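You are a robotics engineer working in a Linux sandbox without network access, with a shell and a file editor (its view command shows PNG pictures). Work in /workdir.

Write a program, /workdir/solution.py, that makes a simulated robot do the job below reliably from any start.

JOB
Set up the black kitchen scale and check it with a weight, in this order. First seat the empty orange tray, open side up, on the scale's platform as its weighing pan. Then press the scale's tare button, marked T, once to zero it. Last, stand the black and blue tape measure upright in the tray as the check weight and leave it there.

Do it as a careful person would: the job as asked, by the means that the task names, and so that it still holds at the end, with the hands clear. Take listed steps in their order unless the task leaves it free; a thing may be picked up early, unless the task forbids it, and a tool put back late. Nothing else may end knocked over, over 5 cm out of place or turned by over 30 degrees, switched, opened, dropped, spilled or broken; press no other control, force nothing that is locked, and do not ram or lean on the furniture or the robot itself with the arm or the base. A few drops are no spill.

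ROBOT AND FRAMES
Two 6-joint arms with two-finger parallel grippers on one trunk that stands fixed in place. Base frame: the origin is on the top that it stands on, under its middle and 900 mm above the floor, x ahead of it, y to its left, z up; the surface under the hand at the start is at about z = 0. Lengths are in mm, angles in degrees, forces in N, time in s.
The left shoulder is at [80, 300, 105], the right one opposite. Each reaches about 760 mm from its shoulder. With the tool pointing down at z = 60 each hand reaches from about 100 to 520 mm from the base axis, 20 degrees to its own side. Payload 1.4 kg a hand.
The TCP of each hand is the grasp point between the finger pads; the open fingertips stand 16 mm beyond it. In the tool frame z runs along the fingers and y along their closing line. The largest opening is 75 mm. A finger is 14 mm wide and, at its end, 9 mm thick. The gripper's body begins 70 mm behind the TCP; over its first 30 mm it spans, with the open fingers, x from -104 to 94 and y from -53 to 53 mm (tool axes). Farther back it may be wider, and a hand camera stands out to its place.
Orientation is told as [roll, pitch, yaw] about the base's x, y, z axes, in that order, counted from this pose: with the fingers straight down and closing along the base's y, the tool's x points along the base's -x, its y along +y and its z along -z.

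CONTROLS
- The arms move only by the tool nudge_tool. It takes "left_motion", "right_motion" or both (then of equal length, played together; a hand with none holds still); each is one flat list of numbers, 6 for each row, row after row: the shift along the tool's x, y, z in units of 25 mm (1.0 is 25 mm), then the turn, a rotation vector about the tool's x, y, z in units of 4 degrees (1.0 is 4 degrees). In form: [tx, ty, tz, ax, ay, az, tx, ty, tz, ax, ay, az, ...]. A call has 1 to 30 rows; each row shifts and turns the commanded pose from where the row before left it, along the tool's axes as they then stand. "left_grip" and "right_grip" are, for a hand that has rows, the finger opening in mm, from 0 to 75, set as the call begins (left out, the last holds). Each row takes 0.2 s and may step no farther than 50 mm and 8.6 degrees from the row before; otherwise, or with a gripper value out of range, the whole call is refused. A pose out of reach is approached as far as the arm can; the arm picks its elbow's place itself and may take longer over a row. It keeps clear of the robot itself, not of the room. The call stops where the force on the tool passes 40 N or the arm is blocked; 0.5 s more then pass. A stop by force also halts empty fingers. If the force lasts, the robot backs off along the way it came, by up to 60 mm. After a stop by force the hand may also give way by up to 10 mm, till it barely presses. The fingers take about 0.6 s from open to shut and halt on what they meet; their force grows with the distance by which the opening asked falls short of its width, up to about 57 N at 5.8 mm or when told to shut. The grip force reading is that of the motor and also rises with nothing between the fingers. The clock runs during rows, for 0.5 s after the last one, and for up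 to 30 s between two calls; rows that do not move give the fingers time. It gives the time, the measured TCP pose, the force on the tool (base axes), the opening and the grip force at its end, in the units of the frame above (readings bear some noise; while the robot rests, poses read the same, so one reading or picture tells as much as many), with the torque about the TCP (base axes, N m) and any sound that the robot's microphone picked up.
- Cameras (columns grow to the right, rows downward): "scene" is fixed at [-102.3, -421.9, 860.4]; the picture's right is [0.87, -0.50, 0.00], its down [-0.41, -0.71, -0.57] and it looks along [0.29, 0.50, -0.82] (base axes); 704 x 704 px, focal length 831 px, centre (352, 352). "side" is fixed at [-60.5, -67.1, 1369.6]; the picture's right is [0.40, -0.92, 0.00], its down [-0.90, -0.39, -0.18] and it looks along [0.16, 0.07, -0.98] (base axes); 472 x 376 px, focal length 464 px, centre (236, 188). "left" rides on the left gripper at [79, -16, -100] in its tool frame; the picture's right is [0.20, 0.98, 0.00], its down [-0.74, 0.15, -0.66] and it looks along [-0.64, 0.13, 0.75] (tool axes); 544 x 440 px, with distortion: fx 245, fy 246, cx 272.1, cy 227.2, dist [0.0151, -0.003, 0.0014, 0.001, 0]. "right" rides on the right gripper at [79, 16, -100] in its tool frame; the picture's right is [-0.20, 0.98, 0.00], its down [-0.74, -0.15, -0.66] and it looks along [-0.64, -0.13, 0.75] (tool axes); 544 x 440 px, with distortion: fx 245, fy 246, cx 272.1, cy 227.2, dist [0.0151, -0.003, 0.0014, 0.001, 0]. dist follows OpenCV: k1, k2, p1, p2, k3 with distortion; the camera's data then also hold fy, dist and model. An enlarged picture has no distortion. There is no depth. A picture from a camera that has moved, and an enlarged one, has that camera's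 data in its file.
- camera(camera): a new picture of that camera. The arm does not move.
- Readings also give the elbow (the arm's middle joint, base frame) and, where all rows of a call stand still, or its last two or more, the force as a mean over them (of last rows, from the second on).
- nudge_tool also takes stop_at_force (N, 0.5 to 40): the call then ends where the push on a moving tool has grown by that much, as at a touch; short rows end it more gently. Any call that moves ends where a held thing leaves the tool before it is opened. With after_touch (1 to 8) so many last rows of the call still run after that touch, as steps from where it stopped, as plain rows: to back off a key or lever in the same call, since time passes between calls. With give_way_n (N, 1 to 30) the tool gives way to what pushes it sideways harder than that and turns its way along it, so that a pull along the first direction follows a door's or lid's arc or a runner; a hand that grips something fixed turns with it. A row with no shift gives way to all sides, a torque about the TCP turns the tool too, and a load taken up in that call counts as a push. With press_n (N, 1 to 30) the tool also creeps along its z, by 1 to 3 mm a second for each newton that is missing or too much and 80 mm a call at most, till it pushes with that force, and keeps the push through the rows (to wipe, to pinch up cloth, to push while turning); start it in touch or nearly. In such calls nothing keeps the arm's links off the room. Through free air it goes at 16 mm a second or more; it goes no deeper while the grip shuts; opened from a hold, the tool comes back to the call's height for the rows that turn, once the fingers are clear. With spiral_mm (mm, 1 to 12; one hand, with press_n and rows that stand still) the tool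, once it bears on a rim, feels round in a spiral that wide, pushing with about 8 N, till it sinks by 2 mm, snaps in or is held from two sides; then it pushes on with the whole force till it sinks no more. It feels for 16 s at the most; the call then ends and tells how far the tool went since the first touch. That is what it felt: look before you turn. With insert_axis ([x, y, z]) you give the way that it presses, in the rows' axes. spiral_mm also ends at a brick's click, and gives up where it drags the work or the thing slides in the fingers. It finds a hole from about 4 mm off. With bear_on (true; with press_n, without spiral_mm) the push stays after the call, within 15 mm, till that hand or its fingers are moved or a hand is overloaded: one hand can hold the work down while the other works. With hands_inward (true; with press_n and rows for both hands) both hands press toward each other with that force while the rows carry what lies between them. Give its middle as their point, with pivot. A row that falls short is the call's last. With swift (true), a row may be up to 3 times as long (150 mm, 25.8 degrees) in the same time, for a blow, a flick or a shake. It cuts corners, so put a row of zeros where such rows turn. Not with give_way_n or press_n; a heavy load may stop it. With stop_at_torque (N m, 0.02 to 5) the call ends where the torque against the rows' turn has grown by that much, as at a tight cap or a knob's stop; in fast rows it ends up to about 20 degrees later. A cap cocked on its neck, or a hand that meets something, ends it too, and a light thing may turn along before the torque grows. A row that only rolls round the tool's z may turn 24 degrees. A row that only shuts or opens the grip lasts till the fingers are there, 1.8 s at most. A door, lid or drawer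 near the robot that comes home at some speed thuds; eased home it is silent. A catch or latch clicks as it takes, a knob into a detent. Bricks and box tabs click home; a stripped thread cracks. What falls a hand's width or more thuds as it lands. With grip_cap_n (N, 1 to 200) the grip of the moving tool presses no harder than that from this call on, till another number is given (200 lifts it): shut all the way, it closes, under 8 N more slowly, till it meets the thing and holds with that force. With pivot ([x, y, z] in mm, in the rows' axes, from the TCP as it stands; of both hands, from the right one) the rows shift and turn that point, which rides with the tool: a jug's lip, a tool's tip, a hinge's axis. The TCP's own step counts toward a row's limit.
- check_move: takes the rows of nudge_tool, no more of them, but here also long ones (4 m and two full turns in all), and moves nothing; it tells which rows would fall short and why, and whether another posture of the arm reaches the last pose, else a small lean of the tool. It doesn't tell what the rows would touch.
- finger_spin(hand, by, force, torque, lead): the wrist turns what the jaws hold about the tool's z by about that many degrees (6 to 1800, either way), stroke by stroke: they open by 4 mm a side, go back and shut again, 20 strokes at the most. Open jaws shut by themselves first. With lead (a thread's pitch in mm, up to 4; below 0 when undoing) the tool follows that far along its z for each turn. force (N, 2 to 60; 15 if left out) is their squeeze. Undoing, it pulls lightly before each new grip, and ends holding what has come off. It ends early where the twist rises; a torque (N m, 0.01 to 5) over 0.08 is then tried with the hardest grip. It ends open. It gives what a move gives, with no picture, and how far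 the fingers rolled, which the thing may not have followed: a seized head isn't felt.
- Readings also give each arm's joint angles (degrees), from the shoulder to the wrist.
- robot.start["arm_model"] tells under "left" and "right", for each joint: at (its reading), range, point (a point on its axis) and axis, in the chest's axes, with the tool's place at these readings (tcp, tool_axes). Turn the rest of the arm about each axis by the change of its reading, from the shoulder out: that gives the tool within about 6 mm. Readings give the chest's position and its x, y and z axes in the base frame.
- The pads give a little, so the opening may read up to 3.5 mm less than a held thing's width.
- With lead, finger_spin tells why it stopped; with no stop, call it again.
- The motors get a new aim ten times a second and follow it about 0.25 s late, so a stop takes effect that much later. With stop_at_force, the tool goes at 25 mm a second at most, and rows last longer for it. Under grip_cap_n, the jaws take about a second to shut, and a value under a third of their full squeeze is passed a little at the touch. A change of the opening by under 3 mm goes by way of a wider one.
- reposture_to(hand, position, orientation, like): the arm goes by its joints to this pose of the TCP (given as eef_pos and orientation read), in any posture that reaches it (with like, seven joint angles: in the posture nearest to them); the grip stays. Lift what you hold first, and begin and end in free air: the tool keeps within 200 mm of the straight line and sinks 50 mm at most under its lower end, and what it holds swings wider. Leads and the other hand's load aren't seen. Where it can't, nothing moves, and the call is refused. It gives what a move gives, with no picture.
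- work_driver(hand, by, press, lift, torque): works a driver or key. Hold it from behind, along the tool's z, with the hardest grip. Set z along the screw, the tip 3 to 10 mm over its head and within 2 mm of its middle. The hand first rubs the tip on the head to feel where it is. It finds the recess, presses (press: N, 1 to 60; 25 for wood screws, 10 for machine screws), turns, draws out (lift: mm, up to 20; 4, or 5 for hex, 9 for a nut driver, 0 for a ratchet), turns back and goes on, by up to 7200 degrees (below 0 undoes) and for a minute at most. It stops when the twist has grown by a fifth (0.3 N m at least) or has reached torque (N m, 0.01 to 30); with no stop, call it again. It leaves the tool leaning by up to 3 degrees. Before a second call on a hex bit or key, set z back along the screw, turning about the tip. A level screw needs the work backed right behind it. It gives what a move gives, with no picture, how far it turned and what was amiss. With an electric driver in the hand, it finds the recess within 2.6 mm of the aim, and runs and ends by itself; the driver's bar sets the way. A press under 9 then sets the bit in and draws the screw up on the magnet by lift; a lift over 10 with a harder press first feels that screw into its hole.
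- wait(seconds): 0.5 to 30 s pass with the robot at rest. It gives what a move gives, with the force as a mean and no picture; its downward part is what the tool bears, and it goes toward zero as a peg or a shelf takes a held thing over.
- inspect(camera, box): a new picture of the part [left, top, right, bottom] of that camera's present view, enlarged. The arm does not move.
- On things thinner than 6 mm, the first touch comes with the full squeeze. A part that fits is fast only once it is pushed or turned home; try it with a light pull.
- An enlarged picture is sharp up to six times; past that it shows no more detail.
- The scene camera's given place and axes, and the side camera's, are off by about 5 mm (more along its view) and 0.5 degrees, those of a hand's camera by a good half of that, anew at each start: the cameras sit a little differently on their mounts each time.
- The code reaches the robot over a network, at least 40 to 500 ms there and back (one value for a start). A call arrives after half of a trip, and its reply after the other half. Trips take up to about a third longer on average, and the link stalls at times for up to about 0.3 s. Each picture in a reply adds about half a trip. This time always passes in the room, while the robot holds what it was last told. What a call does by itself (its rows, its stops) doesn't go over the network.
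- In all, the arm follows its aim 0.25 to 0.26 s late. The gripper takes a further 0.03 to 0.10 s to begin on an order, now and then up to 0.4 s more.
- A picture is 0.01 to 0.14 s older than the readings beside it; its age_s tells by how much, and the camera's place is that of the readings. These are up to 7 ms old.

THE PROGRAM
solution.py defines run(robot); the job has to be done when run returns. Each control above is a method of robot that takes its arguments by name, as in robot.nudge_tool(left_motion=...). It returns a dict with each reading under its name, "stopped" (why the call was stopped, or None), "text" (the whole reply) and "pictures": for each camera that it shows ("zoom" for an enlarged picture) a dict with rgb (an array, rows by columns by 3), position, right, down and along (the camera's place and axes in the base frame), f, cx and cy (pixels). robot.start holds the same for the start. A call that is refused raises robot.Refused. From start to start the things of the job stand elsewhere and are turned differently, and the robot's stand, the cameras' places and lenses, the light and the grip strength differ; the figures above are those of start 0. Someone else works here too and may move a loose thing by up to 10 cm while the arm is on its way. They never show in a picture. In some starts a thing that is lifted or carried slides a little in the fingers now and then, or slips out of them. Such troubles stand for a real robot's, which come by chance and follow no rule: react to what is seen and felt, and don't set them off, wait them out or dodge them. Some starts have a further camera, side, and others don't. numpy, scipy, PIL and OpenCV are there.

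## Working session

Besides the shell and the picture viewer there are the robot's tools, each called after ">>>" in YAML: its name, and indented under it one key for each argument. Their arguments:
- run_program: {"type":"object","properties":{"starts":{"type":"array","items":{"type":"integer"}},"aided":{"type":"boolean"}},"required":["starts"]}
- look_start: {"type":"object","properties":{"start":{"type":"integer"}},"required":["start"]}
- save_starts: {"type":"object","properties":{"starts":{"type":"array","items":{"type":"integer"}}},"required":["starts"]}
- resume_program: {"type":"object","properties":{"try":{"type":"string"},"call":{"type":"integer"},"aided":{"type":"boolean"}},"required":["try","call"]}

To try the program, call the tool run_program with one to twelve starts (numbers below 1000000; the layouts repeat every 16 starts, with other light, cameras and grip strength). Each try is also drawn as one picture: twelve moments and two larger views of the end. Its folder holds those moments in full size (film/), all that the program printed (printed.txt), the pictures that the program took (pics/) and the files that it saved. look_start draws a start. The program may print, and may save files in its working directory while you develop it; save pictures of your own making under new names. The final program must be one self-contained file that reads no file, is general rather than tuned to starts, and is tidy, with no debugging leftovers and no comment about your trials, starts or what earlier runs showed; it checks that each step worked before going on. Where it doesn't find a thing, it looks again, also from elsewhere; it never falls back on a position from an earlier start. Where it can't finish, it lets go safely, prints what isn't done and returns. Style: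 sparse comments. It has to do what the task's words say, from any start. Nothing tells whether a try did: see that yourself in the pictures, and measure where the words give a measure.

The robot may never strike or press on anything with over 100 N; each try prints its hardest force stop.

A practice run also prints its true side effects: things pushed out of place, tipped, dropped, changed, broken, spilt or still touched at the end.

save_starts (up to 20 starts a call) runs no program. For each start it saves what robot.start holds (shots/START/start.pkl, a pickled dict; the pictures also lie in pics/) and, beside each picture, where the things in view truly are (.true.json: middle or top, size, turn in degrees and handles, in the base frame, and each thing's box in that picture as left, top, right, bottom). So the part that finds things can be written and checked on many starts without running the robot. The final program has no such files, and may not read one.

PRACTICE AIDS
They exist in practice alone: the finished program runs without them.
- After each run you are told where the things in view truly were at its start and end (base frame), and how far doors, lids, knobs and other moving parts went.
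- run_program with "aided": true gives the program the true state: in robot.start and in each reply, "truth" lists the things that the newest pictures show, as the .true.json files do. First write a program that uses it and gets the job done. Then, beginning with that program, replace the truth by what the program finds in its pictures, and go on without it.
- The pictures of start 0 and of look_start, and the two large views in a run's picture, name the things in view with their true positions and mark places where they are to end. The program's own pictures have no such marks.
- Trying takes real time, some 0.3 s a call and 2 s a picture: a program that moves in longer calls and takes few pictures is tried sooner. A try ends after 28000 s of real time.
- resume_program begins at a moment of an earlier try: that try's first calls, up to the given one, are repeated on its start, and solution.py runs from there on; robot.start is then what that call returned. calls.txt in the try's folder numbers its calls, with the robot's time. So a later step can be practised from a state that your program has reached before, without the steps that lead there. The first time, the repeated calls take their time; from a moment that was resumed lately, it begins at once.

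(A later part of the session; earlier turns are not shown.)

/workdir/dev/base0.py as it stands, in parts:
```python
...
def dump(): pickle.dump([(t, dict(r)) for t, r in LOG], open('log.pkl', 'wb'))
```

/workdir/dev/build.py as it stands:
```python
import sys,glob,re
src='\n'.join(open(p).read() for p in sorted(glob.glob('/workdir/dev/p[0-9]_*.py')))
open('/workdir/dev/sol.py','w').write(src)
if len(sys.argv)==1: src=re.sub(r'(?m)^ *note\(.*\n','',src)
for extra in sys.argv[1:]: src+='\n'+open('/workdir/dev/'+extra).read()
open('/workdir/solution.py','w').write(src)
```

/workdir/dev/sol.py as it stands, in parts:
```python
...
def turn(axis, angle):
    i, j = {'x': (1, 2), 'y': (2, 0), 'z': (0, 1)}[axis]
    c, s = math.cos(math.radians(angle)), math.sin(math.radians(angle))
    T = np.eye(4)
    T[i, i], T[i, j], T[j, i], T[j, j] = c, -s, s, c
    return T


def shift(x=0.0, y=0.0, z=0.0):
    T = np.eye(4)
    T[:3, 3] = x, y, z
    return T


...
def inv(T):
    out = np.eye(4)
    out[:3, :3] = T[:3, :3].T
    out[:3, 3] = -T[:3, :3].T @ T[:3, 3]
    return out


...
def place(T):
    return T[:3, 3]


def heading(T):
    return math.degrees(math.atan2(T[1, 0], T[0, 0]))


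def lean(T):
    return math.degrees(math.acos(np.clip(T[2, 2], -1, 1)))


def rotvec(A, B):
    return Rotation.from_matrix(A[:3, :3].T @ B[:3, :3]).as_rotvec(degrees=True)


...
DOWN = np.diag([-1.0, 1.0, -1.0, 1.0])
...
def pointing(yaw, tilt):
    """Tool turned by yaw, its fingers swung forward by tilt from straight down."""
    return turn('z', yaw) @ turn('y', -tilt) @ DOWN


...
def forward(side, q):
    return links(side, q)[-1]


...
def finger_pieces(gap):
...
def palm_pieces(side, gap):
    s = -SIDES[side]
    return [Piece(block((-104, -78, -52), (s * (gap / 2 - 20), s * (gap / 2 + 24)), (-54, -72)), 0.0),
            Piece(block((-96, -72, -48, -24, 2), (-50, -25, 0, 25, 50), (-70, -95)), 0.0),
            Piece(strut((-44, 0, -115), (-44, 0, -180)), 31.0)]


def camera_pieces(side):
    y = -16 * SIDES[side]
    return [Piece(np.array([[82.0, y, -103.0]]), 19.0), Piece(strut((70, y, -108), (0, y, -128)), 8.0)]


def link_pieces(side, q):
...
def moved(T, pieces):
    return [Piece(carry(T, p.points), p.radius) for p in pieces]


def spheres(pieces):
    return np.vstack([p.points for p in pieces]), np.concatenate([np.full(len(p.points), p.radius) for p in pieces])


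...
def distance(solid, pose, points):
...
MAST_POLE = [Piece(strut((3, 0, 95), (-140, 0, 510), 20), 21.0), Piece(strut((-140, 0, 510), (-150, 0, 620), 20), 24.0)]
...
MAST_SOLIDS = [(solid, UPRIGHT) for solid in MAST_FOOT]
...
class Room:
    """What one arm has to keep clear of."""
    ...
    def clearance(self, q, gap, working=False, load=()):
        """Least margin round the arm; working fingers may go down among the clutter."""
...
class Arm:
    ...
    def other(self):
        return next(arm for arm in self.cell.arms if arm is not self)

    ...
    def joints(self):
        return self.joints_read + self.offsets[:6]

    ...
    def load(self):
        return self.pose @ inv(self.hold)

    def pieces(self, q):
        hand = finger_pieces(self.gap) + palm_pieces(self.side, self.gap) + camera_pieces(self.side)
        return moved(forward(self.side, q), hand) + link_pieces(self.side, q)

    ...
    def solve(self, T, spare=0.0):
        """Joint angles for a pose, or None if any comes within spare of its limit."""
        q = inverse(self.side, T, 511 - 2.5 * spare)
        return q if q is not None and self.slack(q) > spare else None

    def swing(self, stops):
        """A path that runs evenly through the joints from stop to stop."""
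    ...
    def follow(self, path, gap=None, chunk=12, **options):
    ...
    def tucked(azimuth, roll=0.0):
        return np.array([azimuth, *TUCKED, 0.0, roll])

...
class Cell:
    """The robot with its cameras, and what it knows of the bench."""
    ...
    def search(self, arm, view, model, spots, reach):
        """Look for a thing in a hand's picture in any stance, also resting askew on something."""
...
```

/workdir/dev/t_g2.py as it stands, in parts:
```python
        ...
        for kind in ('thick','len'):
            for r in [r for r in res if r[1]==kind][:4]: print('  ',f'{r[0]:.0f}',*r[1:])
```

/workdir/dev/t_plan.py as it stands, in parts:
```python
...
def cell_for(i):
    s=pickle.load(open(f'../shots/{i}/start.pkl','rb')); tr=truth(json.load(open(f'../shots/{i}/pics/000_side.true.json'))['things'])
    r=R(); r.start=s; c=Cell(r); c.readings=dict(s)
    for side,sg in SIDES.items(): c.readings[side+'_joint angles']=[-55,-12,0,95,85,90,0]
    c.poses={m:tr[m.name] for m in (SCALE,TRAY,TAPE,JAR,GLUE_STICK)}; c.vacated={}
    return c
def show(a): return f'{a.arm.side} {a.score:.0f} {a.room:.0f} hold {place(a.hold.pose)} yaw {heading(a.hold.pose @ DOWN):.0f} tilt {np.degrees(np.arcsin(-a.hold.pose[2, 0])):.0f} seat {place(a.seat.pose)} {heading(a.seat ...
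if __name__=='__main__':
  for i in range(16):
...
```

View /workdir/tmp/m033.png

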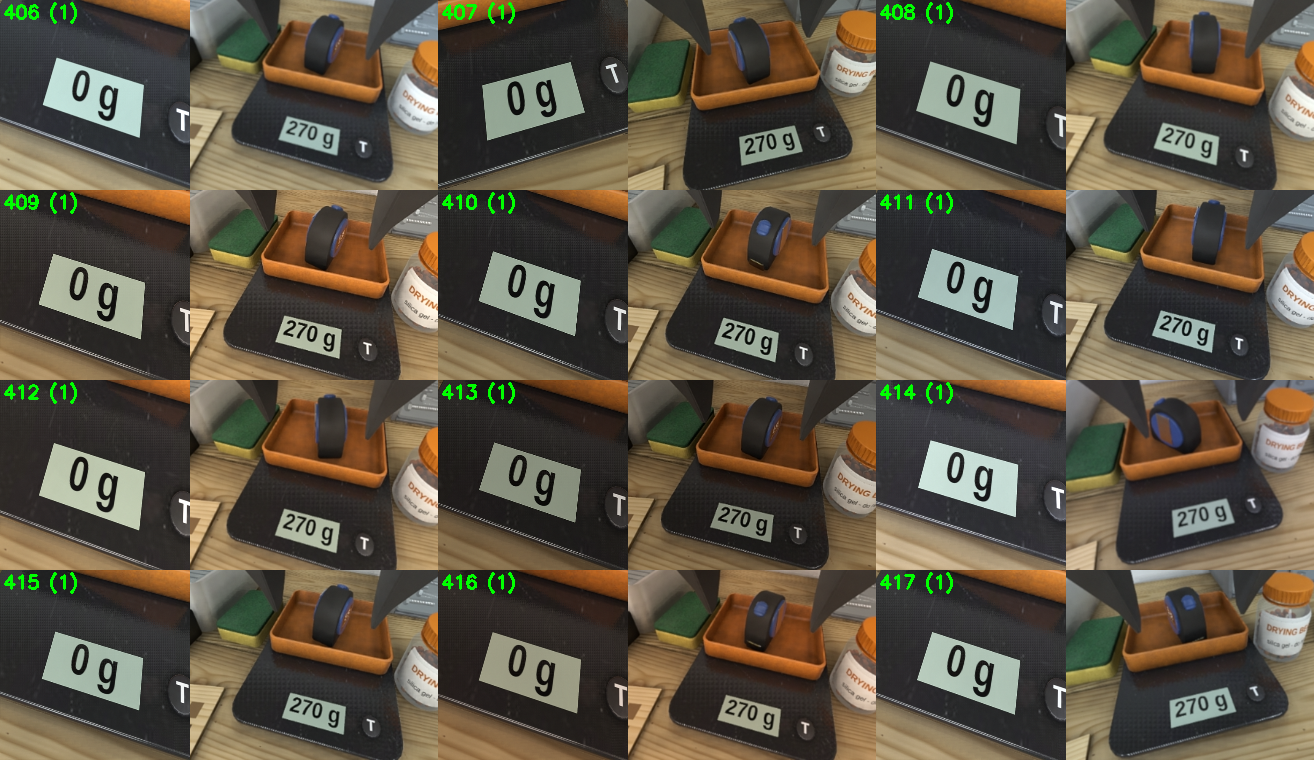

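>>> run_program:
  starts: [418,419,420,421]

```text
start 418: the program ran to its end; ended at 178 s after 82 calls; force stops 0; side effects: none; picture: runs/034_start418/film.png
truly, at the start (base frame, mm): printed tray middle [240.0, 59.0, 15.0], turned 0.0 degrees; kitchen scale pan top [498.0, 20.0, 18.0], turned -90.0 degrees; kitchen scale tare button middle [394.0, -35.0, 19.0], slid to -0.0 (shut 0.0, open 2.0); tape measure middle [102.0, 60.0, 33.0], turned 151.0 degrees; dryer heat dial middle [432.0, 250.0, 57.0], turned to 0.0 degrees (shut 0.0, open 180.0); dryer start button middle [435.0, 380.0, 53.0], slid to -0.0 (shut 0.0, open 2.0); printed block middle [450.0, -300.0, 18.0], turned -90.0 degrees; failed print middle [370.0, 253.0, 9.0], turned -90.0 degrees; printed knob middle [350.0, -225.0, 13.0], turned 132.0 degrees; glass cleaner bottle middle [480.0, -420.0, 112.0], turned 110.0 degrees; printed cup middle [450.0, -200.0, 38.0], turned -90.0 degrees; spool dryer middle [559.0, 310.0, 46.0], turned -90.0 degrees; cleaning cloth middle [298.0, -372.0, 1.0]; pair of laser goggles middle [299.0, 364.0, 25.0], turned -86.0 degrees; glass cleaner bottle trigger middle [490.0, -449.0, 180.0], turned to -0.0 degrees (shut 0.0, open 20.0); scorched coaster middle [350.0, 165.0, 3.0], turned -82.0 degrees
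truly, at the end (base frame, mm): printed tray middle [502.0, 25.0, 33.0], turned -90.0 degrees; kitchen scale pan top [498.0, 20.0, 18.0], turned -90.0 degrees; kitchen scale tare button middle [394.0, -35.0, 19.0], slid to -0.0 (shut 0.0, open 2.0); tape measure middle [506.0, 24.0, 55.0], turned 30.0 degrees; plywood coaster middle [225.0, 480.0, 3.0], turned -87.0 degrees; pair of laser goggles middle [299.0, 364.0, 25.0], turned -86.0 degrees; engraver mains cord middle [322.0, 561.0, 21.0]; cleaning cloth middle [298.0, -372.0, 1.0]; clip lever middle [387.0, 449.0, 10.0], turned to -0.0 degrees (shut 0.0, open 35.0); clip lever middle [201.0, 237.0, 10.0], turned to -0.0 degrees (shut 0.0, open 35.0); printed cube middle [210.0, -235.0, 10.0], turned 58.0 degrees; glass cleaner bottle trigger middle [490.0, -449.0, 180.0], turned to -0.0 degrees (shut 0.0, open 20.0); glue stick cap middle [230.0, 180.0, 79.0], turned -90.0 degrees; printed cube middle [270.0, -235.0, 10.0], turned 95.0 degrees; glass cleaner bottle middle [480.0, -420.0, 112.0], turned 110.0 degrees; engraver plug middle [470.0, 548.0, 48.0], turned -90.0 degrees
truly, parts that move: kitchen scale tare button slides from 0 (shut) to 2 (open) mm: -0 at the start, -0 to -0 on the way, -0 at the end; dryer heat dial turns from 0 (shut) to 180 (open) degrees: 0 at the start, 0 to 0 on the way, 0 at the end; dryer start button slides from 0 (shut) to 2 (open) mm: -0 at the start, -0 to -0 on the way, -0 at the end; glass cleaner bottle trigger turns from 0 (shut) to 20 (open) degrees: -0 at the start, -0 to -0 on the way, -0 at the end; clip lever turns from 0 (shut) to 35 (open) degrees: -0 at the start, -0 to -0 on the way, -0 at the end; clip lever turns from 0 (shut) to 35 (open) degrees: -0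 at the start, -0 to -0 on the way, -0 at the end; dryer lid turns from 0 (shut) to 100 (open) degrees: -0 at the start, -0 to -0 on the way, -0 at the end; clip lever turns from 0 (shut) to 35 (open) degrees: -0 at the start, -0 to -0 on the way, -0 at the end
Done.

start 419: the program ran to its end; ended at 226 s after 86 calls; force stops 0; side effects: none; picture: runs/034_start419/film.png
truly, at the start (base frame, mm): printed tray middle [240.0, 109.0, 15.0], turned 0.0 degrees; kitchen scale pan top [498.0, 70.0, 18.0], turned -90.0 degrees; kitchen scale tare button middle [394.0, 15.0, 19.0], slid to -0.0 (shut 0.0, open 2.0); tape measure middle [121.0, -117.0, 33.0], turned -158.0 degrees; dryer heat dial middle [432.0, 300.0, 57.0], turned to 0.0 degrees (shut 0.0, open 180.0); failed print middle [370.0, 303.0, 9.0], turned -90.0 degrees; printed knob middle [350.0, -175.0, 13.0], turned 132.0 degrees; printed block middle [450.0, -250.0, 18.0], turned -90.0 degrees; printed cup middle [450.0, -150.0, 38.0], turned -90.0 degrees; dryer start button middle [435.0, 430.0, 53.0], slid to -0.0 (shut 0.0, open 2.0); scorched coaster middle [350.0, 215.0, 3.0], turned -82.0 degrees; printed cube middle [270.0, -185.0, 10.0], turned 95.0 degrees; glass cleaner bottle middle [480.0, -370.0, 112.0], turned 110.0 degrees; lid middle [460.0, -50.0, 94.0], turned -90.0 degrees; glue stick cap middle [230.0, 230.0, 79.0], turned -90.0 degrees; sponge middle [510.0, 198.0, 16.0]
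truly, at the end (base frame, mm): printed tray middle [500.0, 72.0, 33.0], turned -90.0 degrees; kitchen scale pan top [498.0, 70.0, 18.0], turned -90.0 degrees; kitchen scale tare button middle [394.0, 15.0, 19.0], slid to -0.0 (shut 0.0, open 2.0); tape measure middle [504.0, 75.0, 55.0], turned -15.0 degrees; pair of laser goggles middle [299.0, 414.0, 25.0], turned -86.0 degrees; plywood coaster middle [225.0, 530.0, 3.0], turned -87.0 degrees; engraver mains cord middle [322.0, 611.0, 21.0]; clip lever middle [201.0, 287.0, 10.0], turned to -0.0 degrees (shut 0.0, open 35.0); binder clip middle [201.0, 284.0, 5.0], turned 10.0 degrees; glue stick cap middle [230.0, 230.0, 79.0], turned -90.0 degrees; cleaning cloth middle [298.0, -322.0, 1.0]; engraver power switch middle [237.0, 705.0, 52.0], turned to -12.0 degrees (shut -12.0, open 12.0); clip lever middle [387.0, 499.0, 10.0], turned to -0.0 degrees (shut 0.0, open 35.0); binder clip middle [384.0, 497.0, 5.0], turned -60.0 degrees; glue stick middle [230.0, 230.0, 39.0], turned -90.0 degrees; dryer start button middle [435.0, 430.0, 53.0], slid to -0.0 (shut 0.0, open 2.0)
truly, parts that move: kitchen scale tare button slides from 0 (shut) to 2 (open) mm: -0 at the start, -0 to -0 on the way, -0 at the end; dryer heat dial turns from 0 (shut) to 180 (open) degrees: 0 at the start, 0 to 0 on the way, 0 at the end; dryer start button slides from 0 (shut) to 2 (open) mm: -0 at the start, -0 to -0 on the way, -0 at the end; glass cleaner bottle trigger turns from 0 (shut) to 20 (open) degrees: -0 at the start, -0 to -0 on the way, -0 at the end; clip lever turns from 0 (shut) to 35 (open) degrees: -0 at the start, -0 to -0 on the way, -0 at the end; engraver power switch turns from -12 (shut) to 12 (open) degrees: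 -12 at the start, -12 to -12 on the way, -12 at the end; clip lever turns from 0 (shut) to 35 (open) degrees: -0 at the start, -0 to -0 on the way, -0 at the end; clip lever turns from 0 (shut) to 35 (open) degrees: -0 at the start, -0 to -0 on the way, -0 at the end
Done.

start 420: the program ran to its end; ended at 592 s after 157 calls; force stops 0; side effects: tape measure tipped; picture: runs/034_start420/film.png
truly, at the start (base frame, mm): printed tray middle [190.0, 109.0, 15.0], turned 0.0 degrees; kitchen scale pan top [448.0, 70.0, 18.0], turned -90.0 degrees; kitchen scale tare button middle [344.0, 15.0, 19.0], slid to -0.0 (shut 0.0, open 2.0); tape measure middle [26.0, -139.0, 33.0], turned -18.0 degrees; dryer heat dial middle [382.0, 300.0, 57.0], turned to 0.0 degrees (shut 0.0, open 180.0); printed block middle [400.0, -250.0, 18.0], turned -90.0 degrees; printed cup middle [400.0, -150.0, 38.0], turned -90.0 degrees; failed print middle [320.0, 303.0, 9.0], turned -90.0 degrees; printed knob middle [300.0, -175.0, 13.0], turned 132.0 degrees; glass cleaner bottle middle [430.0, -370.0, 112.0], turned 110.0 degrees; dryer lid middle [533.0, 360.0, 98.0], turned to -0.0 degrees (shut 0.0, open 100.0); dryer start button middle [385.0, 430.0, 53.0], slid to -0.0 (shut 0.0, open 2.0); spool dryer middle [509.0, 360.0, 46.0], turned -90.0 degrees; sponge middle [460.0, 198.0, 16.0]; lid middle [410.0, -50.0, 94.0], turned -90.0 degrees; scorched coaster middle [300.0, 215.0, 3.0], turned -82.0 degrees
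truly, at the end (base frame, mm): printed tray middle [450.0, 73.0, 33.0], turned -90.0 degrees; kitchen scale pan top [448.0, 70.0, 18.0], turned -90.0 degrees; kitchen scale tare button middle [344.0, 15.0, 19.0], slid to -0.0 (shut 0.0, open 2.0); tape measure middle [73.0, -155.0, 16.0], turned -12.0 degrees; pair of laser goggles middle [249.0, 414.0, 25.0], turned -86.0 degrees; plywood coaster middle [175.0, 530.0, 3.0], turned -87.0 degrees; glass cleaner bottle trigger middle [440.0, -399.0, 180.0], turned to -0.0 degrees (shut 0.0, open 20.0); cleaning cloth middle [248.0, -322.0, 1.0]; clip lever middle [337.0, 499.0, 10.0], turned to -0.0 degrees (shut 0.0, open 35.0); clip lever middle [151.0, 287.0, 10.0], turned to -0.0 degrees (shut 0.0, open 35.0); glue stick cap middle [180.0, 230.0, 79.0], turned -90.0 degrees; binder clip middle [334.0, 497.0, 5.0], turned -60.0 degrees; dryer start button middle [385.0, 430.0, 53.0], slid to -0.0 (shut 0.0, open 2.0); glass cleaner bottle middle [430.0, -370.0, 112.0], turned 110.0 degrees; glue stick middle [180.0, 230.0, 39.0], turned -90.0 degrees; failed print middle [320.0, 303.0, 9.0], turned -90.0 degrees
truly, parts that move: kitchen scale tare button slides from 0 (shut) to 2 (open) mm: -0 at the start, -0 to -0 on the way, -0 at the end; dryer heat dial turns from 0 (shut) to 180 (open) degrees: 0 at the start, 0 to 0 on the way, 0 at the end; dryer lid turns from 0 (shut) to 100 (open) degrees: -0 at the start, -0 to -0 on the way, -0 at the end; dryer start button slides from 0 (shut) to 2 (open) mm: -0 at the start, -0 to -0 on the way, -0 at the end; glass cleaner bottle trigger turns from 0 (shut) to 20 (open) degrees: -0 at the start, -0 to -0 on the way, -0 at the end; clip lever turns from 0 (shut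) to 35 (open) degrees: -0 at the start, -0 to -0 on the way, -0 at the end; clip lever turns from 0 (shut) to 35 (open) degrees: -0 at the start, -0 to -0 on the way, -0 at the end; clip lever turns from 0 (shut) to 35 (open) degrees: -0 at the start, -0 to -0 on the way, -0 at the end
Setback: the tape measure slipped out of the fingers.
Setback: the right hand fell short.
Setback: the left hand fell short.
Setback: the right hand fell short.
Setback: the left hand fell short.
Setback: the right hand fell short.
Setback: the right hand fell short.
Setback: the left hand fell short.
Setback: the left hand fell short.
Setback: the right hand fell short.
Not done: the tape measure does not stand in the tray.

start 421: the program ran to its end; ended at 162 s after 82 calls; force stops 0; side effects: none; picture: runs/034_start421/film.png
truly, at the start (base frame, mm): printed tray middle [240.0, 109.0, 15.0], turned 0.0 degrees; kitchen scale pan top [498.0, 70.0, 18.0], turned -90.0 degrees; kitchen scale tare button middle [394.0, 15.0, 19.0], slid to -0.0 (shut 0.0, open 2.0); tape measure middle [72.0, -76.0, 33.0], turned -18.0 degrees; dryer heat dial middle [432.0, 300.0, 57.0], turned to 0.0 degrees (shut 0.0, open 180.0); failed print middle [370.0, 303.0, 9.0], turned -90.0 degrees; printed knob middle [350.0, -175.0, 13.0], turned 132.0 degrees; printed block middle [450.0, -250.0, 18.0], turned -90.0 degrees; printed cup middle [450.0, -150.0, 38.0], turned -90.0 degrees; dryer start button middle [435.0, 430.0, 53.0], slid to -0.0 (shut 0.0, open 2.0); scorched coaster middle [350.0, 215.0, 3.0], turned -82.0 degrees; glass cleaner bottle middle [480.0, -370.0, 112.0], turned 110.0 degrees; printed cube middle [270.0, -185.0, 10.0], turned 95.0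 degrees; spool dryer middle [559.0, 360.0, 46.0], turned -90.0 degrees; sponge middle [510.0, 198.0, 16.0]; cleaning cloth middle [298.0, -322.0, 1.0]
truly, at the end (base frame, mm): printed tray middle [500.0, 72.0, 33.0], turned -90.0 degrees; kitchen scale tare button middle [394.0, 15.0, 19.0], slid to -0.0 (shut 0.0, open 2.0); tape measure middle [502.0, 71.0, 55.0], turned -15.0 degrees; pair of laser goggles middle [299.0, 414.0, 25.0], turned -86.0 degrees; plywood coaster middle [225.0, 530.0, 3.0], turned -87.0 degrees; clip lever middle [201.0, 287.0, 10.0], turned to -0.0 degrees (shut 0.0, open 35.0); cleaning cloth middle [298.0, -322.0, 1.0]; glue stick cap middle [230.0, 230.0, 79.0], turned -90.0 degrees; binder clip middle [201.0, 284.0, 5.0], turned 10.0 degrees; engraver mains cord middle [322.0, 611.0, 21.0]; clip lever middle [387.0, 499.0, 10.0], turned to -0.0 degrees (shut 0.0, open 35.0); engraver power switch middle [237.0, 705.0, 52.0], turned to -12.0 degrees (shut -12.0, open 12.0); binder clip middle [384.0, 497.0, 5.0], turned -60.0 degrees; glue stick middle [230.0, 230.0, 39.0], turned -90.0 degrees; dryer start button middle [435.0, 430.0, 53.0], slid to -0.0 (shut 0.0, open 2.0); failed print middle [370.0, 303.0, 9.0], turned -90.0 degrees
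truly, parts that move: kitchen scale tare button slides from 0 (shut) to 2 (open) mm: -0 at the start, -0 to -0 on the way, -0 at the end; dryer heat dial turns from 0 (shut) to 180 (open) degrees: 0 at the start, 0 to 0 on the way, 0 at the end; dryer start button slides from 0 (shut) to 2 (open) mm: -0 at the start, -0 to -0 on the way, -0 at the end; glass cleaner bottle trigger turns from 0 (shut) to 20 (open) degrees: -0 at the start, -0 to -0 on the way, -0 at the end; clip lever turns from 0 (shut) to 35 (open) degrees: -0 at the start, -0 to -0 on the way, -0 at the end; clip lever turns from 0 (shut) to 35 (open) degrees: -0 at the start, -0 to -0 on the way, -0 at the end; engraver power switch turns from -12 (shut) to 12 (open) degrees: -12 at the start, -12 to -12 on the way, -12 at the end; clip lever turns from 0 (shut) to 35 (open) degrees: -0 at the start, -0 to -0 on the way, -0 at the end
Done.
```

```bash
cd /workdir/runs; awk '$1>54{printf "%s:%s:%s ", $1,$2,substr($4,1,3)}' 034_start420/calls.txt; ls 034_start420/film; ls 034_start420/pics | grep png | tail -32 | tr '\n' ' '
```

```text
55:121.6:nud 56:125.5:nud 57:127.2:nud 58:128.8:nud 59:132.6:nud 60:132.7:cam 61:165.5:nud 62:168.2:nud 63:170.7:nud 64:172.9:nud 65:173.0:cam 66:175.6:nud 67:176.3:nud 68:176.4:cam 69:178.3:nud 70:179.7:nud 71:181.4:nud 72:185.3:nud 73:185.4:cam 74:217.7:nud 75:219.9:nud 76:223.8:nud 77:226.6:nud 78:229.4:nud 79:229.5:cam 80:231.7:nud 81:231.7:cam 82:233.6:nud 83:235.0:nud 84:236.6:nud 85:240.3:nud 86:242.3:nud 87:242.4:cam 88:275.4:nud 89:278.1:nud 90:281.7:nud 91:284.3:nud 92:286.9:nud 93:286.9:cam 94:289.6:nud 95:289.6:cam 96:291.5:nud 97:292.3:nud 98:293.6:nud 99:295.2:nud 100:299.7:nud 101:302.0:nud 102:302.0:cam 103:334.2:nud 104:336.4:nud 105:338.6:nud 106:342.4:nud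 107:374.9:nud 108:377.3:nud 109:379.7:nud 110:383.1:nud 111:385.5:nud 112:387.9:nud 113:390.4:nud 114:390.5:cam 115:393.2:nud 116:394.0:nud 117:394.0:cam 118:395.9:nud 119:396.7:nud 120:397.5:nud 121:398.9:nud 122:400.4:nud 123:404.2:nud 124:406.4:nud 125:406.5:cam 126:439.5:nud 127:439.6:cam 128:442.1:nud 129:442.9:nud 130:442.9:cam 131:444.8:nud 132:445.5:nud 133:446.3:nud 134:447.7:nud 135:449.3:nud 136:454.0:nud 137:454.1:cam 138:486.3:nud 139:488.5:nud 140:492.6:nud 141:495.4:nud 142:497.9:nud 143:531.0:nud 144:534.1:nud 145:534.9:nud 146:567.6:nud 147:571.7:nud 148:574.3:nud 149:576.9:nud 150:577.0:cam 151:579.1:nud 152:579.8:nud 153:579.9:cam 154:581.6:nud 155:586.0:nud 156:588.8:nud 157:591.6:nud 00_0s.png
01_12s.png
02_46s.png
03_66s.png
04_85s.png
05_110s.png
06_166s.png
07_218s.png
08_275s.png
09_375s.png
10_486s.png
11_592s.png
014_zoom.png 015_zoom.png 020_left.png 023_left.png 026_left.png 031_left.png 036_left.png 048_left.png 051_left.png 053_left.png 058_left.png 059_zoom.png 063_left.png 066_left.png 077_left.png 083_right.png 087_right.png 093_right.png 101_left.png 103_left.png 110_left.png 117_right.png 119_right.png 127_right.png 141_right.png 144_right.png 153_right.png 156_right.png 159_right.png 166_right.png 182_right.png 185_right.png 
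```

View /workdir/runs/034_start420/film.png

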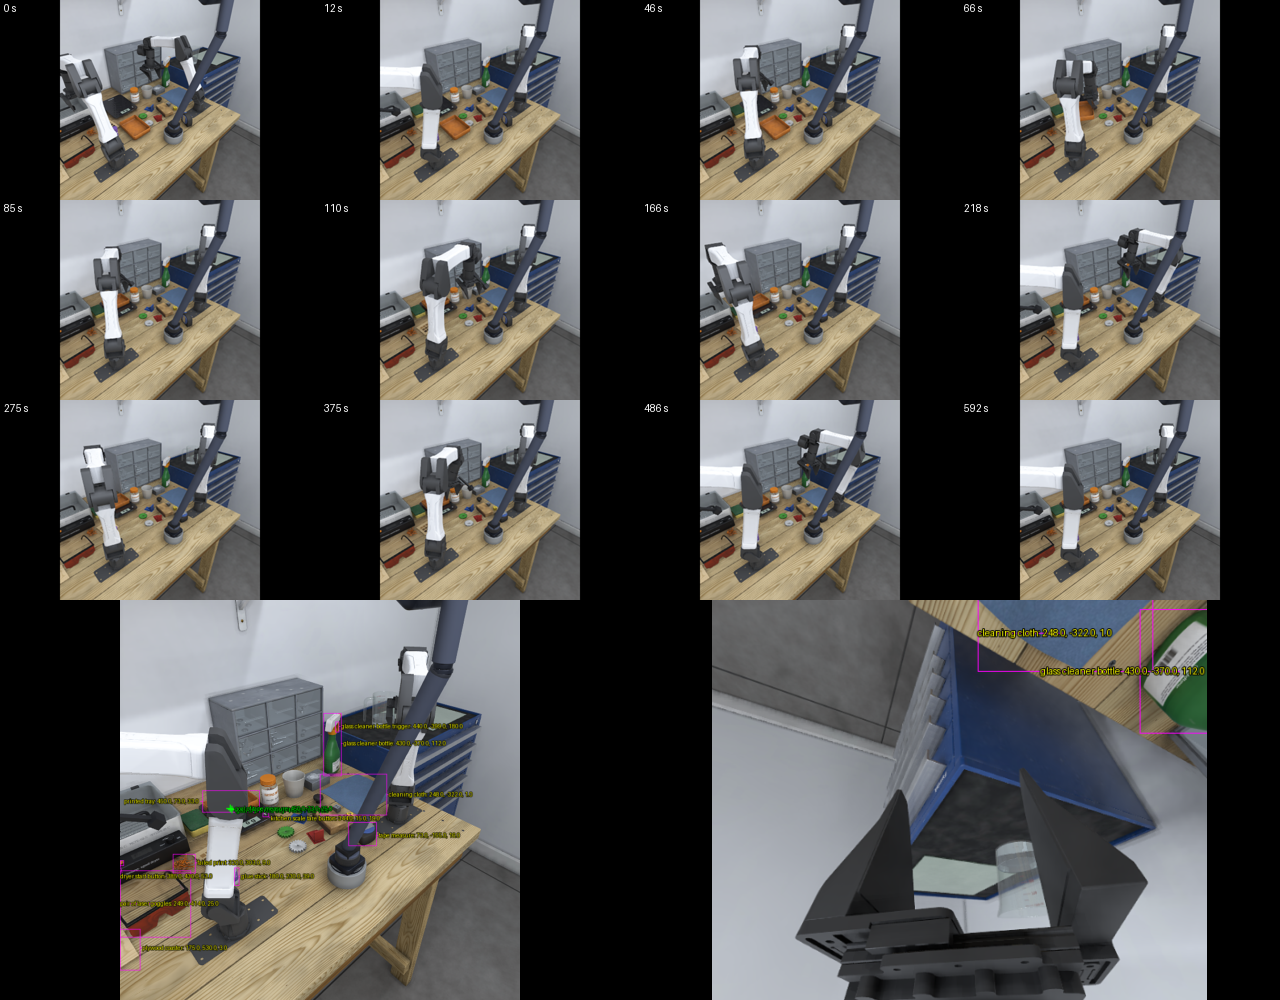

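```bash
cd /workdir/dev; cat > ../solution.py <<'E'
def run(robot):
    print('\n'.join(l for l in robot.start['text'].split('\n') if not l.startswith(('chest','left_'))))
E
sed -n '69p' ../runs/034_start420/calls.txt | cut -c1-300
```

```text
69 178.3 s nudge_tool
```

>>> resume_program:
  try: "034_start420"
  call: 69

```text
start 420: the program ran to its end; ended at 177 s after 0 calls; force stops 0; side effects: tape measure tipped; tape measure was dropped, not set down; picture: runs/035_start420/film.png
truly, at the start (base frame, mm): printed tray middle [190.0, 109.0, 15.0], turned 0.0 degrees; kitchen scale pan top [448.0, 70.0, 18.0], turned -90.0 degrees; kitchen scale tare button middle [344.0, 15.0, 19.0], slid to -0.0 (shut 0.0, open 2.0); tape measure middle [26.0, -139.0, 33.0], turned -18.0 degrees; dryer heat dial middle [382.0, 300.0, 57.0], turned to 0.0 degrees (shut 0.0, open 180.0); printed block middle [400.0, -250.0, 18.0], turned -90.0 degrees; printed cup middle [400.0, -150.0, 38.0], turned -90.0 degrees; failed print middle [320.0, 303.0, 9.0], turned -90.0 degrees; printed knob middle [300.0, -175.0, 13.0], turned 132.0 degrees; glass cleaner bottle middle [430.0, -370.0, 112.0], turned 110.0 degrees; dryer lid middle [533.0, 360.0, 98.0], turned to -0.0 degrees (shut 0.0, open 100.0); dryer start button middle [385.0, 430.0, 53.0], slid to -0.0 (shut 0.0, open 2.0); spool dryer middle [509.0, 360.0, 46.0], turned -90.0 degrees; sponge middle [460.0, 198.0, 16.0]; lid middle [410.0, -50.0, 94.0], turned -90.0 degrees; scorched coaster middle [300.0, 215.0, 3.0], turned -82.0 degrees
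truly, at the end (base frame, mm): printed tray middle [450.0, 74.0, 33.0], turned -90.0 degrees; kitchen scale pan top [448.0, 70.0, 18.0], turned -90.0 degrees; kitchen scale tare button middle [344.0, 15.0, 19.0], slid to -0.0 (shut 0.0, open 2.0); tape measure middle [80.0, -68.0, 33.0], turned 134.0 degrees; printed cube middle [160.0, -185.0, 10.0], turned 58.0 degrees; sanding block middle [207.0, -127.0, 15.0], turned -17.0 degrees; printed bracket middle [170.0, -45.0, 20.0], turned -16.0 degrees; printed cube middle [220.0, -185.0, 10.0], turned 95.0 degrees; pair of laser goggles middle [249.0, 414.0, 25.0], turned -86.0 degrees; printed gear middle [170.0, 25.0, 4.0], turned -90.0 degrees; printed bracket middle [275.0, -65.0, 20.0], turned 21.0 degrees; plywood coaster middle [175.0, 530.0, 3.0], turned -87.0 degrees; printed knob middle [300.0, -175.0, 13.0], turned 132.0 degrees; printed gear middle [245.0, 10.0, 4.0], turned -53.0 degrees; cleaning cloth middle [248.0, -322.0, 1.0]; clip lever middle [337.0, 499.0, 10.0], turned to -0.0 degrees (shut 0.0, open 35.0)
truly, parts that move: kitchen scale tare button slides from 0 (shut) to 2 (open) mm: -0 at the start, -0 to -0 on the way, -0 at the end; dryer heat dial turns from 0 (shut) to 180 (open) degrees: 0 at the start, 0 to 0 on the way, 0 at the end; dryer lid turns from 0 (shut) to 100 (open) degrees: -0 at the start, -0 to -0 on the way, -0 at the end; dryer start button slides from 0 (shut) to 2 (open) mm: -0 at the start, -0 to -0 on the way, -0 at the end; glass cleaner bottle trigger turns from 0 (shut) to 20 (open) degrees: -0 at the start, -0 to -0 on the way, -0 at the end; clip lever turns from 0 (shut) to 35 (open) degrees: -0 at the start, -0 to -0 on the way, -0 at the end; clip lever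 turns from 0 (shut) to 35 (open) degrees: -0 at the start, -0 to -0 on the way, -0 at the end; clip lever turns from 0 (shut) to 35 (open) degrees: -0 at the start, -0 to -0 on the way, -0 at the end
time_s: 177.3
right_eef_pos: [69.7, -145.7, 77.3]
right_orientation: [1.8, 0.8, -13.0]
right_contact_force: [-0.5, 1.5, 1.1]
right_ft_torque: [-0.06, 0.0, 0.0]
right_finger_gap: 74.9
right_gripper_force: 0.0
right_joint angles: [68.9, -28.2, 0.0, 136.7, 69.8, 89.0, 82.0]
right_elbow: [23.0, -398.2, 336.7]
right hand out of reach, approached as far as the arm can: row 1 (row 1: the arm would meet the robot's body; short by 5.0 mm and 0.0 degrees)
right joints allow a turn about the tool's z of: [20.0, -220.0]
```

```bash
cd /workdir/dev; cat > probe.py <<'E'
import pickle
def note(*a): pass
def run(robot):
    cell = Cell(robot); rng = np.random.default_rng(1); out = []
    for arm in cell.arms:
        arm.offsets[:] = 0
        arm.follow(arm.swing([arm.joints, arm.tucked(arm.joints[0]), arm.parking]), chunk=25)
    while len(out) < 700:
        arm = cell.arms[rng.integers(2)]
        x, y = (73, -155) if len(out) < 100 else (rng.uniform(-60, 220), rng.uniform(-230, 230))
        T = shift(x, y, 16) @ pointing(rng.uniform(-180, 180), rng.choice([0, 10, 20, 30, 45])) @ turn('x', rng.choice([0, 0, rng.uniform(-30, 30)]))
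        line = [T @ shift(z=-b) for b in range(108, -1, -6)]
        qs = [arm.solve(p, 2) for p in line]
        if any(q is None for q in qs) or Room(arm, {}).clearance(qs[0], 75, True) < -5: continue
        path = arm.swing([arm.joints, arm.tucked(qs[0][0] * 0.5, qs[0][5]), qs[0]])
        stops = [arm.pose] + [forward(arm.side, path[int(i)]) for i in np.linspace(0, len(path) - 1, 11)[1:-1]] + line
        rows = [np.r_[place(inv(p) @ n) / 25, rotvec(p, n) / 4] for p, n in zip(stops, stops[1:])]
        try: r = robot.check_move(**{arm.side + '_motion': [float(v) for v in np.ravel(rows)]})
        except robot.Refused as e: r = {'text': 'REFUSED ' + str(e)}
        out.append((arm.side, qs, dict(r)))
    pickle.dump((out, {a.side: a.joints for a in cell.arms}), open('probe.pkl', 'wb'))
E
python3 build.py probe.py
```

```text
(no output)
```

>>> run_program:
  starts: [420]
  aided: true

```text
start 420: the program ran to its end; ended at 75 s after 702 calls; force stops 0; side effects: none; picture: runs/036_start420/film.png
truly, at the start (base frame, mm): printed tray middle [190.0, 109.0, 15.0], turned 0.0 degrees; kitchen scale pan top [448.0, 70.0, 18.0], turned -90.0 degrees; kitchen scale tare button middle [344.0, 15.0, 19.0], slid to -0.0 (shut 0.0, open 2.0); tape measure middle [26.0, -139.0, 33.0], turned -18.0 degrees; dryer heat dial middle [382.0, 300.0, 57.0], turned to 0.0 degrees (shut 0.0, open 180.0); printed block middle [400.0, -250.0, 18.0], turned -90.0 degrees; printed cup middle [400.0, -150.0, 38.0], turned -90.0 degrees; failed print middle [320.0, 303.0, 9.0], turned -90.0 degrees; printed knob middle [300.0, -175.0, 13.0], turned 132.0 degrees; glass cleaner bottle middle [430.0, -370.0, 112.0], turned 110.0 degrees; dryer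 lid middle [533.0, 360.0, 98.0], turned to -0.0 degrees (shut 0.0, open 100.0); dryer start button middle [385.0, 430.0, 53.0], slid to -0.0 (shut 0.0, open 2.0); spool dryer middle [509.0, 360.0, 46.0], turned -90.0 degrees; sponge middle [460.0, 198.0, 16.0]; lid middle [410.0, -50.0, 94.0], turned -90.0 degrees; scorched coaster middle [300.0, 215.0, 3.0], turned -82.0 degrees
truly, at the end (base frame, mm): printed tray middle [190.0, 109.0, 15.0], turned 0.0 degrees; kitchen scale pan top [448.0, 70.0, 18.0], turned -90.0 degrees; kitchen scale tare button middle [344.0, 15.0, 19.0], slid to -0.0 (shut 0.0, open 2.0); tape measure middle [26.0, -139.0, 33.0], turned -18.0 degrees; pair of laser goggles middle [249.0, 414.0, 25.0], turned -86.0 degrees; plywood coaster middle [175.0, 530.0, 3.0], turned -87.0 degrees; clip lever middle [337.0, 499.0, 10.0], turned to -0.0 degrees (shut 0.0, open 35.0); cleaning cloth middle [248.0, -322.0, 1.0]; binder clip middle [334.0, 497.0, 5.0], turned -60.0 degrees; dryer start button middle [385.0, 430.0, 53.0], slid to -0.0 (shut 0.0, open 2.0); glass cleaner bottle trigger middle [440.0, -399.0, 180.0], turned to -0.0 degrees (shut 0.0, open 20.0); clip lever middle [151.0, 287.0, 10.0], turned to -0.0 degrees (shut 0.0, open 35.0); glue stick cap middle [180.0, 230.0, 79.0], turned -90.0 degrees; glass cleaner bottle middle [430.0, -370.0, 112.0], turned 110.0 degrees; glue stick middle [180.0, 230.0, 39.0], turned -90.0 degrees; failed print middle [320.0, 303.0, 9.0], turned -90.0 degrees
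truly, parts that move: kitchen scale tare button slides from 0 (shut) to 2 (open) mm: -0 at the start, -0 to -0 on the way, -0 at the end; dryer heat dial turns from 0 (shut) to 180 (open) degrees: 0 at the start, 0 to 0 on the way, 0 at the end; dryer lid turns from 0 (shut) to 100 (open) degrees: -0 at the start, -0 to -0 on the way, -0 at the end; dryer start button slides from 0 (shut) to 2 (open) mm: -0 at the start, -0 to -0 on the way, -0 at the end; glass cleaner bottle trigger turns from 0 (shut) to 20 (open) degrees: -0 at the start, -0 to -0 on the way, -0 at the end; clip lever turns from 0 (shut) to 35 (open) degrees: -0 at the start, -0 to -0 on the way, -0 at the end; clip lever turns from 0 (shut) to 35 (open) degrees: -0 at the start, -0 to -0 on the way, -0 at the end
```

```bash
cd /workdir/dev; python3 - <<'E'
import pickle,re,collections
out,_=pickle.load(open('../runs/036_start420/probe.pkl','rb'))
print(collections.Counter(tuple(sorted(r)) for _,_,r in out).most_common(4))
c=collections.Counter(re.sub(r'-?\d+(\.\d+)?','N',re.sub(r'(\d+, )+','',r['text'])).replace('left','S').replace('right','S')[:330] for _,_,r in out)
for t,n in c.most_common(9): print(n,repr(t))
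print(next(r for _,_,r in out if 'body' in r['text']))
E
```

```text
[(('every row is in reach', 'pictures', 'stopped', 'text', 'truth'), 350), (('pictures', 'right hand would fall short', 'stopped', 'text', 'truth'), 204), (('left hand would fall short', 'pictures', 'stopped', 'text', 'truth'), 146)]
350 'every row is in reach'
141 "S hand would fall short: row N (row N: the arm would meet the robot's body; short by N mm and N degrees; no clear posture reaches the last pose from here)"
127 "S hand would fall short: row N (row N: the arm would meet the robot's body; short by N mm and N degrees; no clear posture reaches the last pose from here; it does with the tool turned by [N.N] degrees about the base axes)"
62 "S hand would fall short: row N (row N: the arm would meet the robot's body; short by N mm and N degrees; no clear posture reaches the last pose from here; it does with the tool turned by [N.N.N] degrees about the base axes)"
11 "S hand would fall short: row N (row N: the arm would meet the robot's body; short by N mm and N degrees; another posture of the arm reaches the last pose)"
5 'S hand would fall short: row N (row N: the arm would meet the other arm; short by N mm and N degrees; no clear posture reaches the last pose from here; it does with the tool turned by [N.N] degrees about the base axes)'
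2 'S hand would fall short: row N (row N: the arm would meet the other arm; short by N mm and N degrees; no clear posture reaches the last pose from here)'
1 'S hand would fall short: row N (row N: the arm would meet the other arm; short by N mm and N degrees; no clear posture reaches the last pose from here; it does with the tool turned by [N.N.N] degrees about the base axes)'
1 'S hand would fall short: row N (row N: the arm would meet the other arm; short by N mm and N degrees; another posture of the arm reaches the last pose)'
{'stopped': None, 'text': "left hand would fall short: row 21, 22, 23, 24, 25, 26, 27, 28 (row 21: the arm would meet the robot's body; short by 6.0 mm and 0.0 degrees; no clear posture reaches the last pose from here)", 'left hand would fall short': "row 21, 22, 23, 24, 25, 26, 27, 28 (row 21: the arm would meet the robot's body; short by 6.0 mm and 0.0 degrees; no clear posture reaches the last pose from here)", 'truth': [{'name': 'printed tray', 'centre': [190.0, 109.0, 15.0], 'size': [150.0, 110.0, 30.0], 'yaw': 0.0, 'tilt': 0, 'foot_top_z': [0.0, 30.0]}, {'name': 'kitchen scale pan', 'top': [448.0, 70.0, 18.0], 'size': [146.0, 140.0], 'yaw': -90.0}, {'name': 'kitchen scale tare button', 'centre': [344.0, 15.0, 19.0], 'handles': [[344.0, 15.0, 21.0]], 'moves': 'slides', 'axis': [0.0, 0.0, -1.0], 'now': -0.0, 'shut_open': [0.0, 2.0]}, {'name': 'tape measure', 'centre': [26.0, -139.0, 33.0], 'size': [72.0, 32.0, 67.0], 'yaw': -18.0, 'tilt': 1, 'foot_top_z': [0.0, 67.0]}, {'name': 'pair of laser goggles', 'centre': [249.0, 414.0, 25.0], 'size': [144.0, 133.0, 53.0], 'yaw': -86.0, 'tilt': 0, 'foot_top_z': [-2.0, 52.0]}, {'name': 'plywood coaster', 'centre': [175.0, 530.0, 3.0], 'size': [90.0, 90.0, 6.0], 'yaw': -87.0, 'tilt': 0, 'foot_top_z': [0.0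, 6.0]}, {'name': 'clip lever', 'centre': [337.0, 499.0, 10.0], 'moves': 'turns', 'axis': [0.5, -0.87, 0.0], 'pivot': [340.0, 500.0, 11.0], 'now': -0.0, 'shut_open': [0.0, 35.0]}, {'name': 'cleaning cloth', 'centre': [248.0, -322.0, 1.0], 'corners': [[347.0, -225.0, 2.0], [148.0, -218.0, 1.0], [142.0, -416.0, 1.0], [341.0, -422.0, 1.0]], 'top_z': 2.0}, {'name': 'binder clip', 'centre': [334.0, 497.0, 5.0], 'size': [25.0, 41.0, 11.0], 'yaw': -60.0, 'tilt': 0, 'foot_top_z': [0.0, 11.0]}, {'name': 'dryer start button', 'centre': [385.0, 430.0, 53.0], 'handles': [[385.0, 430.0, 55.0]], 'moves': 'slides', 'axis': [0.0, 0.0, -1.0], 'now': -0.0, 'shut_open': [0.0, 2.0]}, {'name': 'glass cleaner bottle trigger', 'centre': [440.0, -399.0, 180.0], 'handles': [[443.0, -405.0, 175.0]], 'moves': 'turns', 'axis': [0.94, 0.34, 0.0], 'pivot': [439.0, -395.0, 203.0], 'now': -0.0, 'shut_open': [0.0, 20.0]}, {'name': 'clip lever', 'centre': [151.0, 287.0, 10.0], 'moves': 'turns', 'axis': [0.98, 0.17, 0.0], 'pivot': [150.0, 290.0, 11.0], 'now': -0.0, 'shut_open': [0.0, 35.0]}, {'name': 'glue stick cap', 'centre': [180.0, 230.0, 79.0], 'size': [26.0, 26.0, 26.0], 'yaw': -90.0, 'tilt': 0, 'foot_top_z': [66.0, 92.0]}, {'name': 'glass cleaner bottle', 'centre': [430.0, -370.0, 112.0], 'size': [99.0, 52.0, 225.0], 'yaw': 110.0, 'tilt': 0, 'foot_top_z': [0.0, 225.0]}, {'name': 'glue stick', 'centre': [180.0, 230.0, 39.0], 'size': [24.0, 24.0, 78.0], 'yaw': -90.0, 'tilt': 0, 'foot_top_z': [0.0, 78.0]}, {'name': 'failed print', 'centre': [320.0, 303.0, 9.0], 'size': [47.0, 47.0, 19.0], 'yaw': -90.0, 'tilt': 1, 'foot_top_z': [-1.0, 20.0]}], 'pictures': {}}
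```

```bash
cd /workdir/dev; cat > t_probe.py <<'E'
from t_plan import *
import re,collections
out,park=pickle.load(open('../runs/036_start420/probe.pkl','rb'))
c=cell_for(4); arms={a.side:a for a in c.arms}
D=[]
for side,qs,r in out:
    m=re.search(r'short: row ([\d, ]+)\(row \d+: ([^;]*);',r['text']); first=19; why=''
    if m:
        rows=[int(v) for v in m[1].replace(',',' ').split()]; why=m[2]
        if rows[0]<=10: continue
        first=rows[0]-10
    D.append((side,qs,first,why))
if __name__=='__main__':
  print(len(D)); rows=[]
  for side,qs,first,why in D:
    if first<19:
        q=qs[first]; room=Room(arms[side],{}); T=forward(side,q)
        rows.append((room.clearance(q,75,True),side,place(T),heading(T@DOWN),180-lean(T),q,why))
  cl=np.array([r[0] for r in rows]); print(np.histogram(np.clip(cl,-20,60),[-21,-5,0,3,5,10,20,30,61]))
  for r in [r for r in rows if r[0]>5][::5][:32]: print(f'{r[0]:.0f}',r[1][0],r[2].round(),f'{r[3]:.0f} {r[4]:.0f}',r[5].round(),r[6][-9:])
E
python3 t_probe.py
```

```text
655
(array([198,  31,  45,   9,  22,   0,   0,   0]), array([-21,  -5,   0,   3,   5,  10,  20,  30,  61]))
6 r [  64. -155.   69.] -2 10 [ 83. -29. 137.  70. -10. -85.] ot's body
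5 r [  79. -162.   69.] 132 10 [ 86. -30. 138.  65.   7.  45.] ot's body
5 r [  80. -161.   69.] 139 10 [ 86. -30. 138.  66.   8.  52.] ot's body
5 l [133. 180.  69.] -114 10 [-63. -30. 138.  65.  -8. -51.] ot's body
7 l [ -7. 182.  64.] -71 6 [-113.  -18.  134.   68.    5.   41.] ot's body
```

```bash
cd /workdir/dev; cat > t_probe2.py <<'E'
from t_probe import *
def terms(side,q):
    arm=arms[side]; room=Room(arm,{}); tool=forward(side,q); L=link_pieces(side,q)
    hp=moved(tool,finger_pieces(75)+palm_pieces(side,75)+camera_pieces(side)); hand,th=spheres(hp)
    def d(ps,a=hand,t=th): p,r=spheres(ps); return (cdist(a,p)-r-t[:,None]).min()
    o=arm.other.pieces(park[arm.other.side]); la,lt=spheres(L[1:])
    return dict(foot=min((distance(s,p,hand)-th).min() for s,p in MAST_SOLIDS),pole=d(MAST_POLE),base=d(L[:1]),upper=d(L[1:2]),obase=d(o[7:8]),other=d(o[:7]+o[8:]),
      lpole=d(MAST_POLE,la,lt),lfoot=min((distance(s,p,la)-lt).min() for s,p in MAST_SOLIDS),lother=d(o,la,lt))
if __name__=='__main__':
  F=collections.defaultdict(list); OK=collections.defaultdict(list)
  for side,qs,first,why in D:
    if first<19:
        t=terms(side,qs[first]); k=min(t,key=t.get); F[k].append(t[k])
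    t=terms(side,qs[first-1])
    for k in t: OK[k].append(t[k])
  for k in OK:
    f=np.sort(F.get(k,[np.nan])); print(k,len(f),'fails at',np.percentile(f,[0,50,90,97,100]).round(1),'ok down to',np.percentile(OK[k],[0,1,3]).round(1))
  for side,qs,first,why in D[:95]:
    if side=='left' and first<19:
        q=qs[first];T=forward(side,q);t=terms(side,q);k=min(t,key=t.get);print(place(T).round(),f'{heading(T@DOWN):.0f} {180-lean(T):.0f} {k} {t[k]:.0f}',why[-9:],end=' | ')
E
python3 t_probe2.py
```

```text
foot 83 fails at [-15.    1.7  20.1  44.6  54.5] ok down to [-12.4  -8.8  -2.3]
pole 36 fails at [-15.2  -4.1   3.3   7.2   7.7] ok down to [-11.4  -7.5  -3.2]
base 89 fails at [-10.5   8.6  28.2  33.5  37.4] ok down to [-7.1 -4.3  0.8]
upper 40 fails at [-12.6  -4.3   0.7   1.6   2.5] ok down to [-10.4  -7.2  -3. ]
obase 5 fails at [ 1.5 27.9 34.5 37.4 38.7] ok down to [ 3.4 26.3 40.5]
other 12 fails at [ 3.8 20.1 33.9 39.4 42. ] ok down to [ 6.7 18.5 32.5]
lpole 19 fails at [-13.3  -4.2  12.5  28.1  31.1] ok down to [-9.9 -7.5  8.1]
lfoot 1 fails at [nan nan nan nan nan] ok down to [47.6 55.6 67.2]
lother 21 fails at [ 5.  17.7 42.6 49.  50.1] ok down to [ 6.  13.9 23.6]
[  90. -145.   53.] 162 29 foot 27 ot's body | [  69. -137.   47.] -5 30 foot 43 ot's body | [  84. -150.   50.] -158 20 lother 15 ot's body | [  73. -153.   22.] -86 20 foot 12 ot's body | [ 64. -96.  75.] -81 45 foot -11 ot's body | [  49. -142.   63.] -28 30 lother 35 ot's body | [  77. -146.   31.] -172 33 foot 34 ot's body | [  79. -149.   32.] -134 30 lother 50 ot's body | [  75. -151.   27.] -117 20 lother 16 ot's body | [  68. -147.   45.] -147 17 lpole 31 ot's body | [  48. -145.   63.] -22 30 lother 31 ot's body | [  74. -153.   22.] -122 21 lother 21 ot's body | [  75. -152.   21.] -121 30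 lother 48 ot's body | [  75. -149.   26.] -133 32 foot 46 ot's body | [ 65. -96.  75.] -82 45 foot -9 ot's body | [  64. -147.   50.] -42 20 lother 8 ot's body | [  83. -148.   50.] -145 20 lother 17 ot's body | [ 64. -96.  75.] -82 45 foot -10 ot's body | [  78. -147.   31.] -141 31 foot 51 ot's body | [  74. -151.   20.] -77 49 foot 0 ot's body | [  46. -142.   61.] 6 34 lpole 26 ot's body | [  77. -150.   33.] -127 20 lother 17 ot's body | [  59. -142.   60.] -11 23 lother 38 ot's body | 
```

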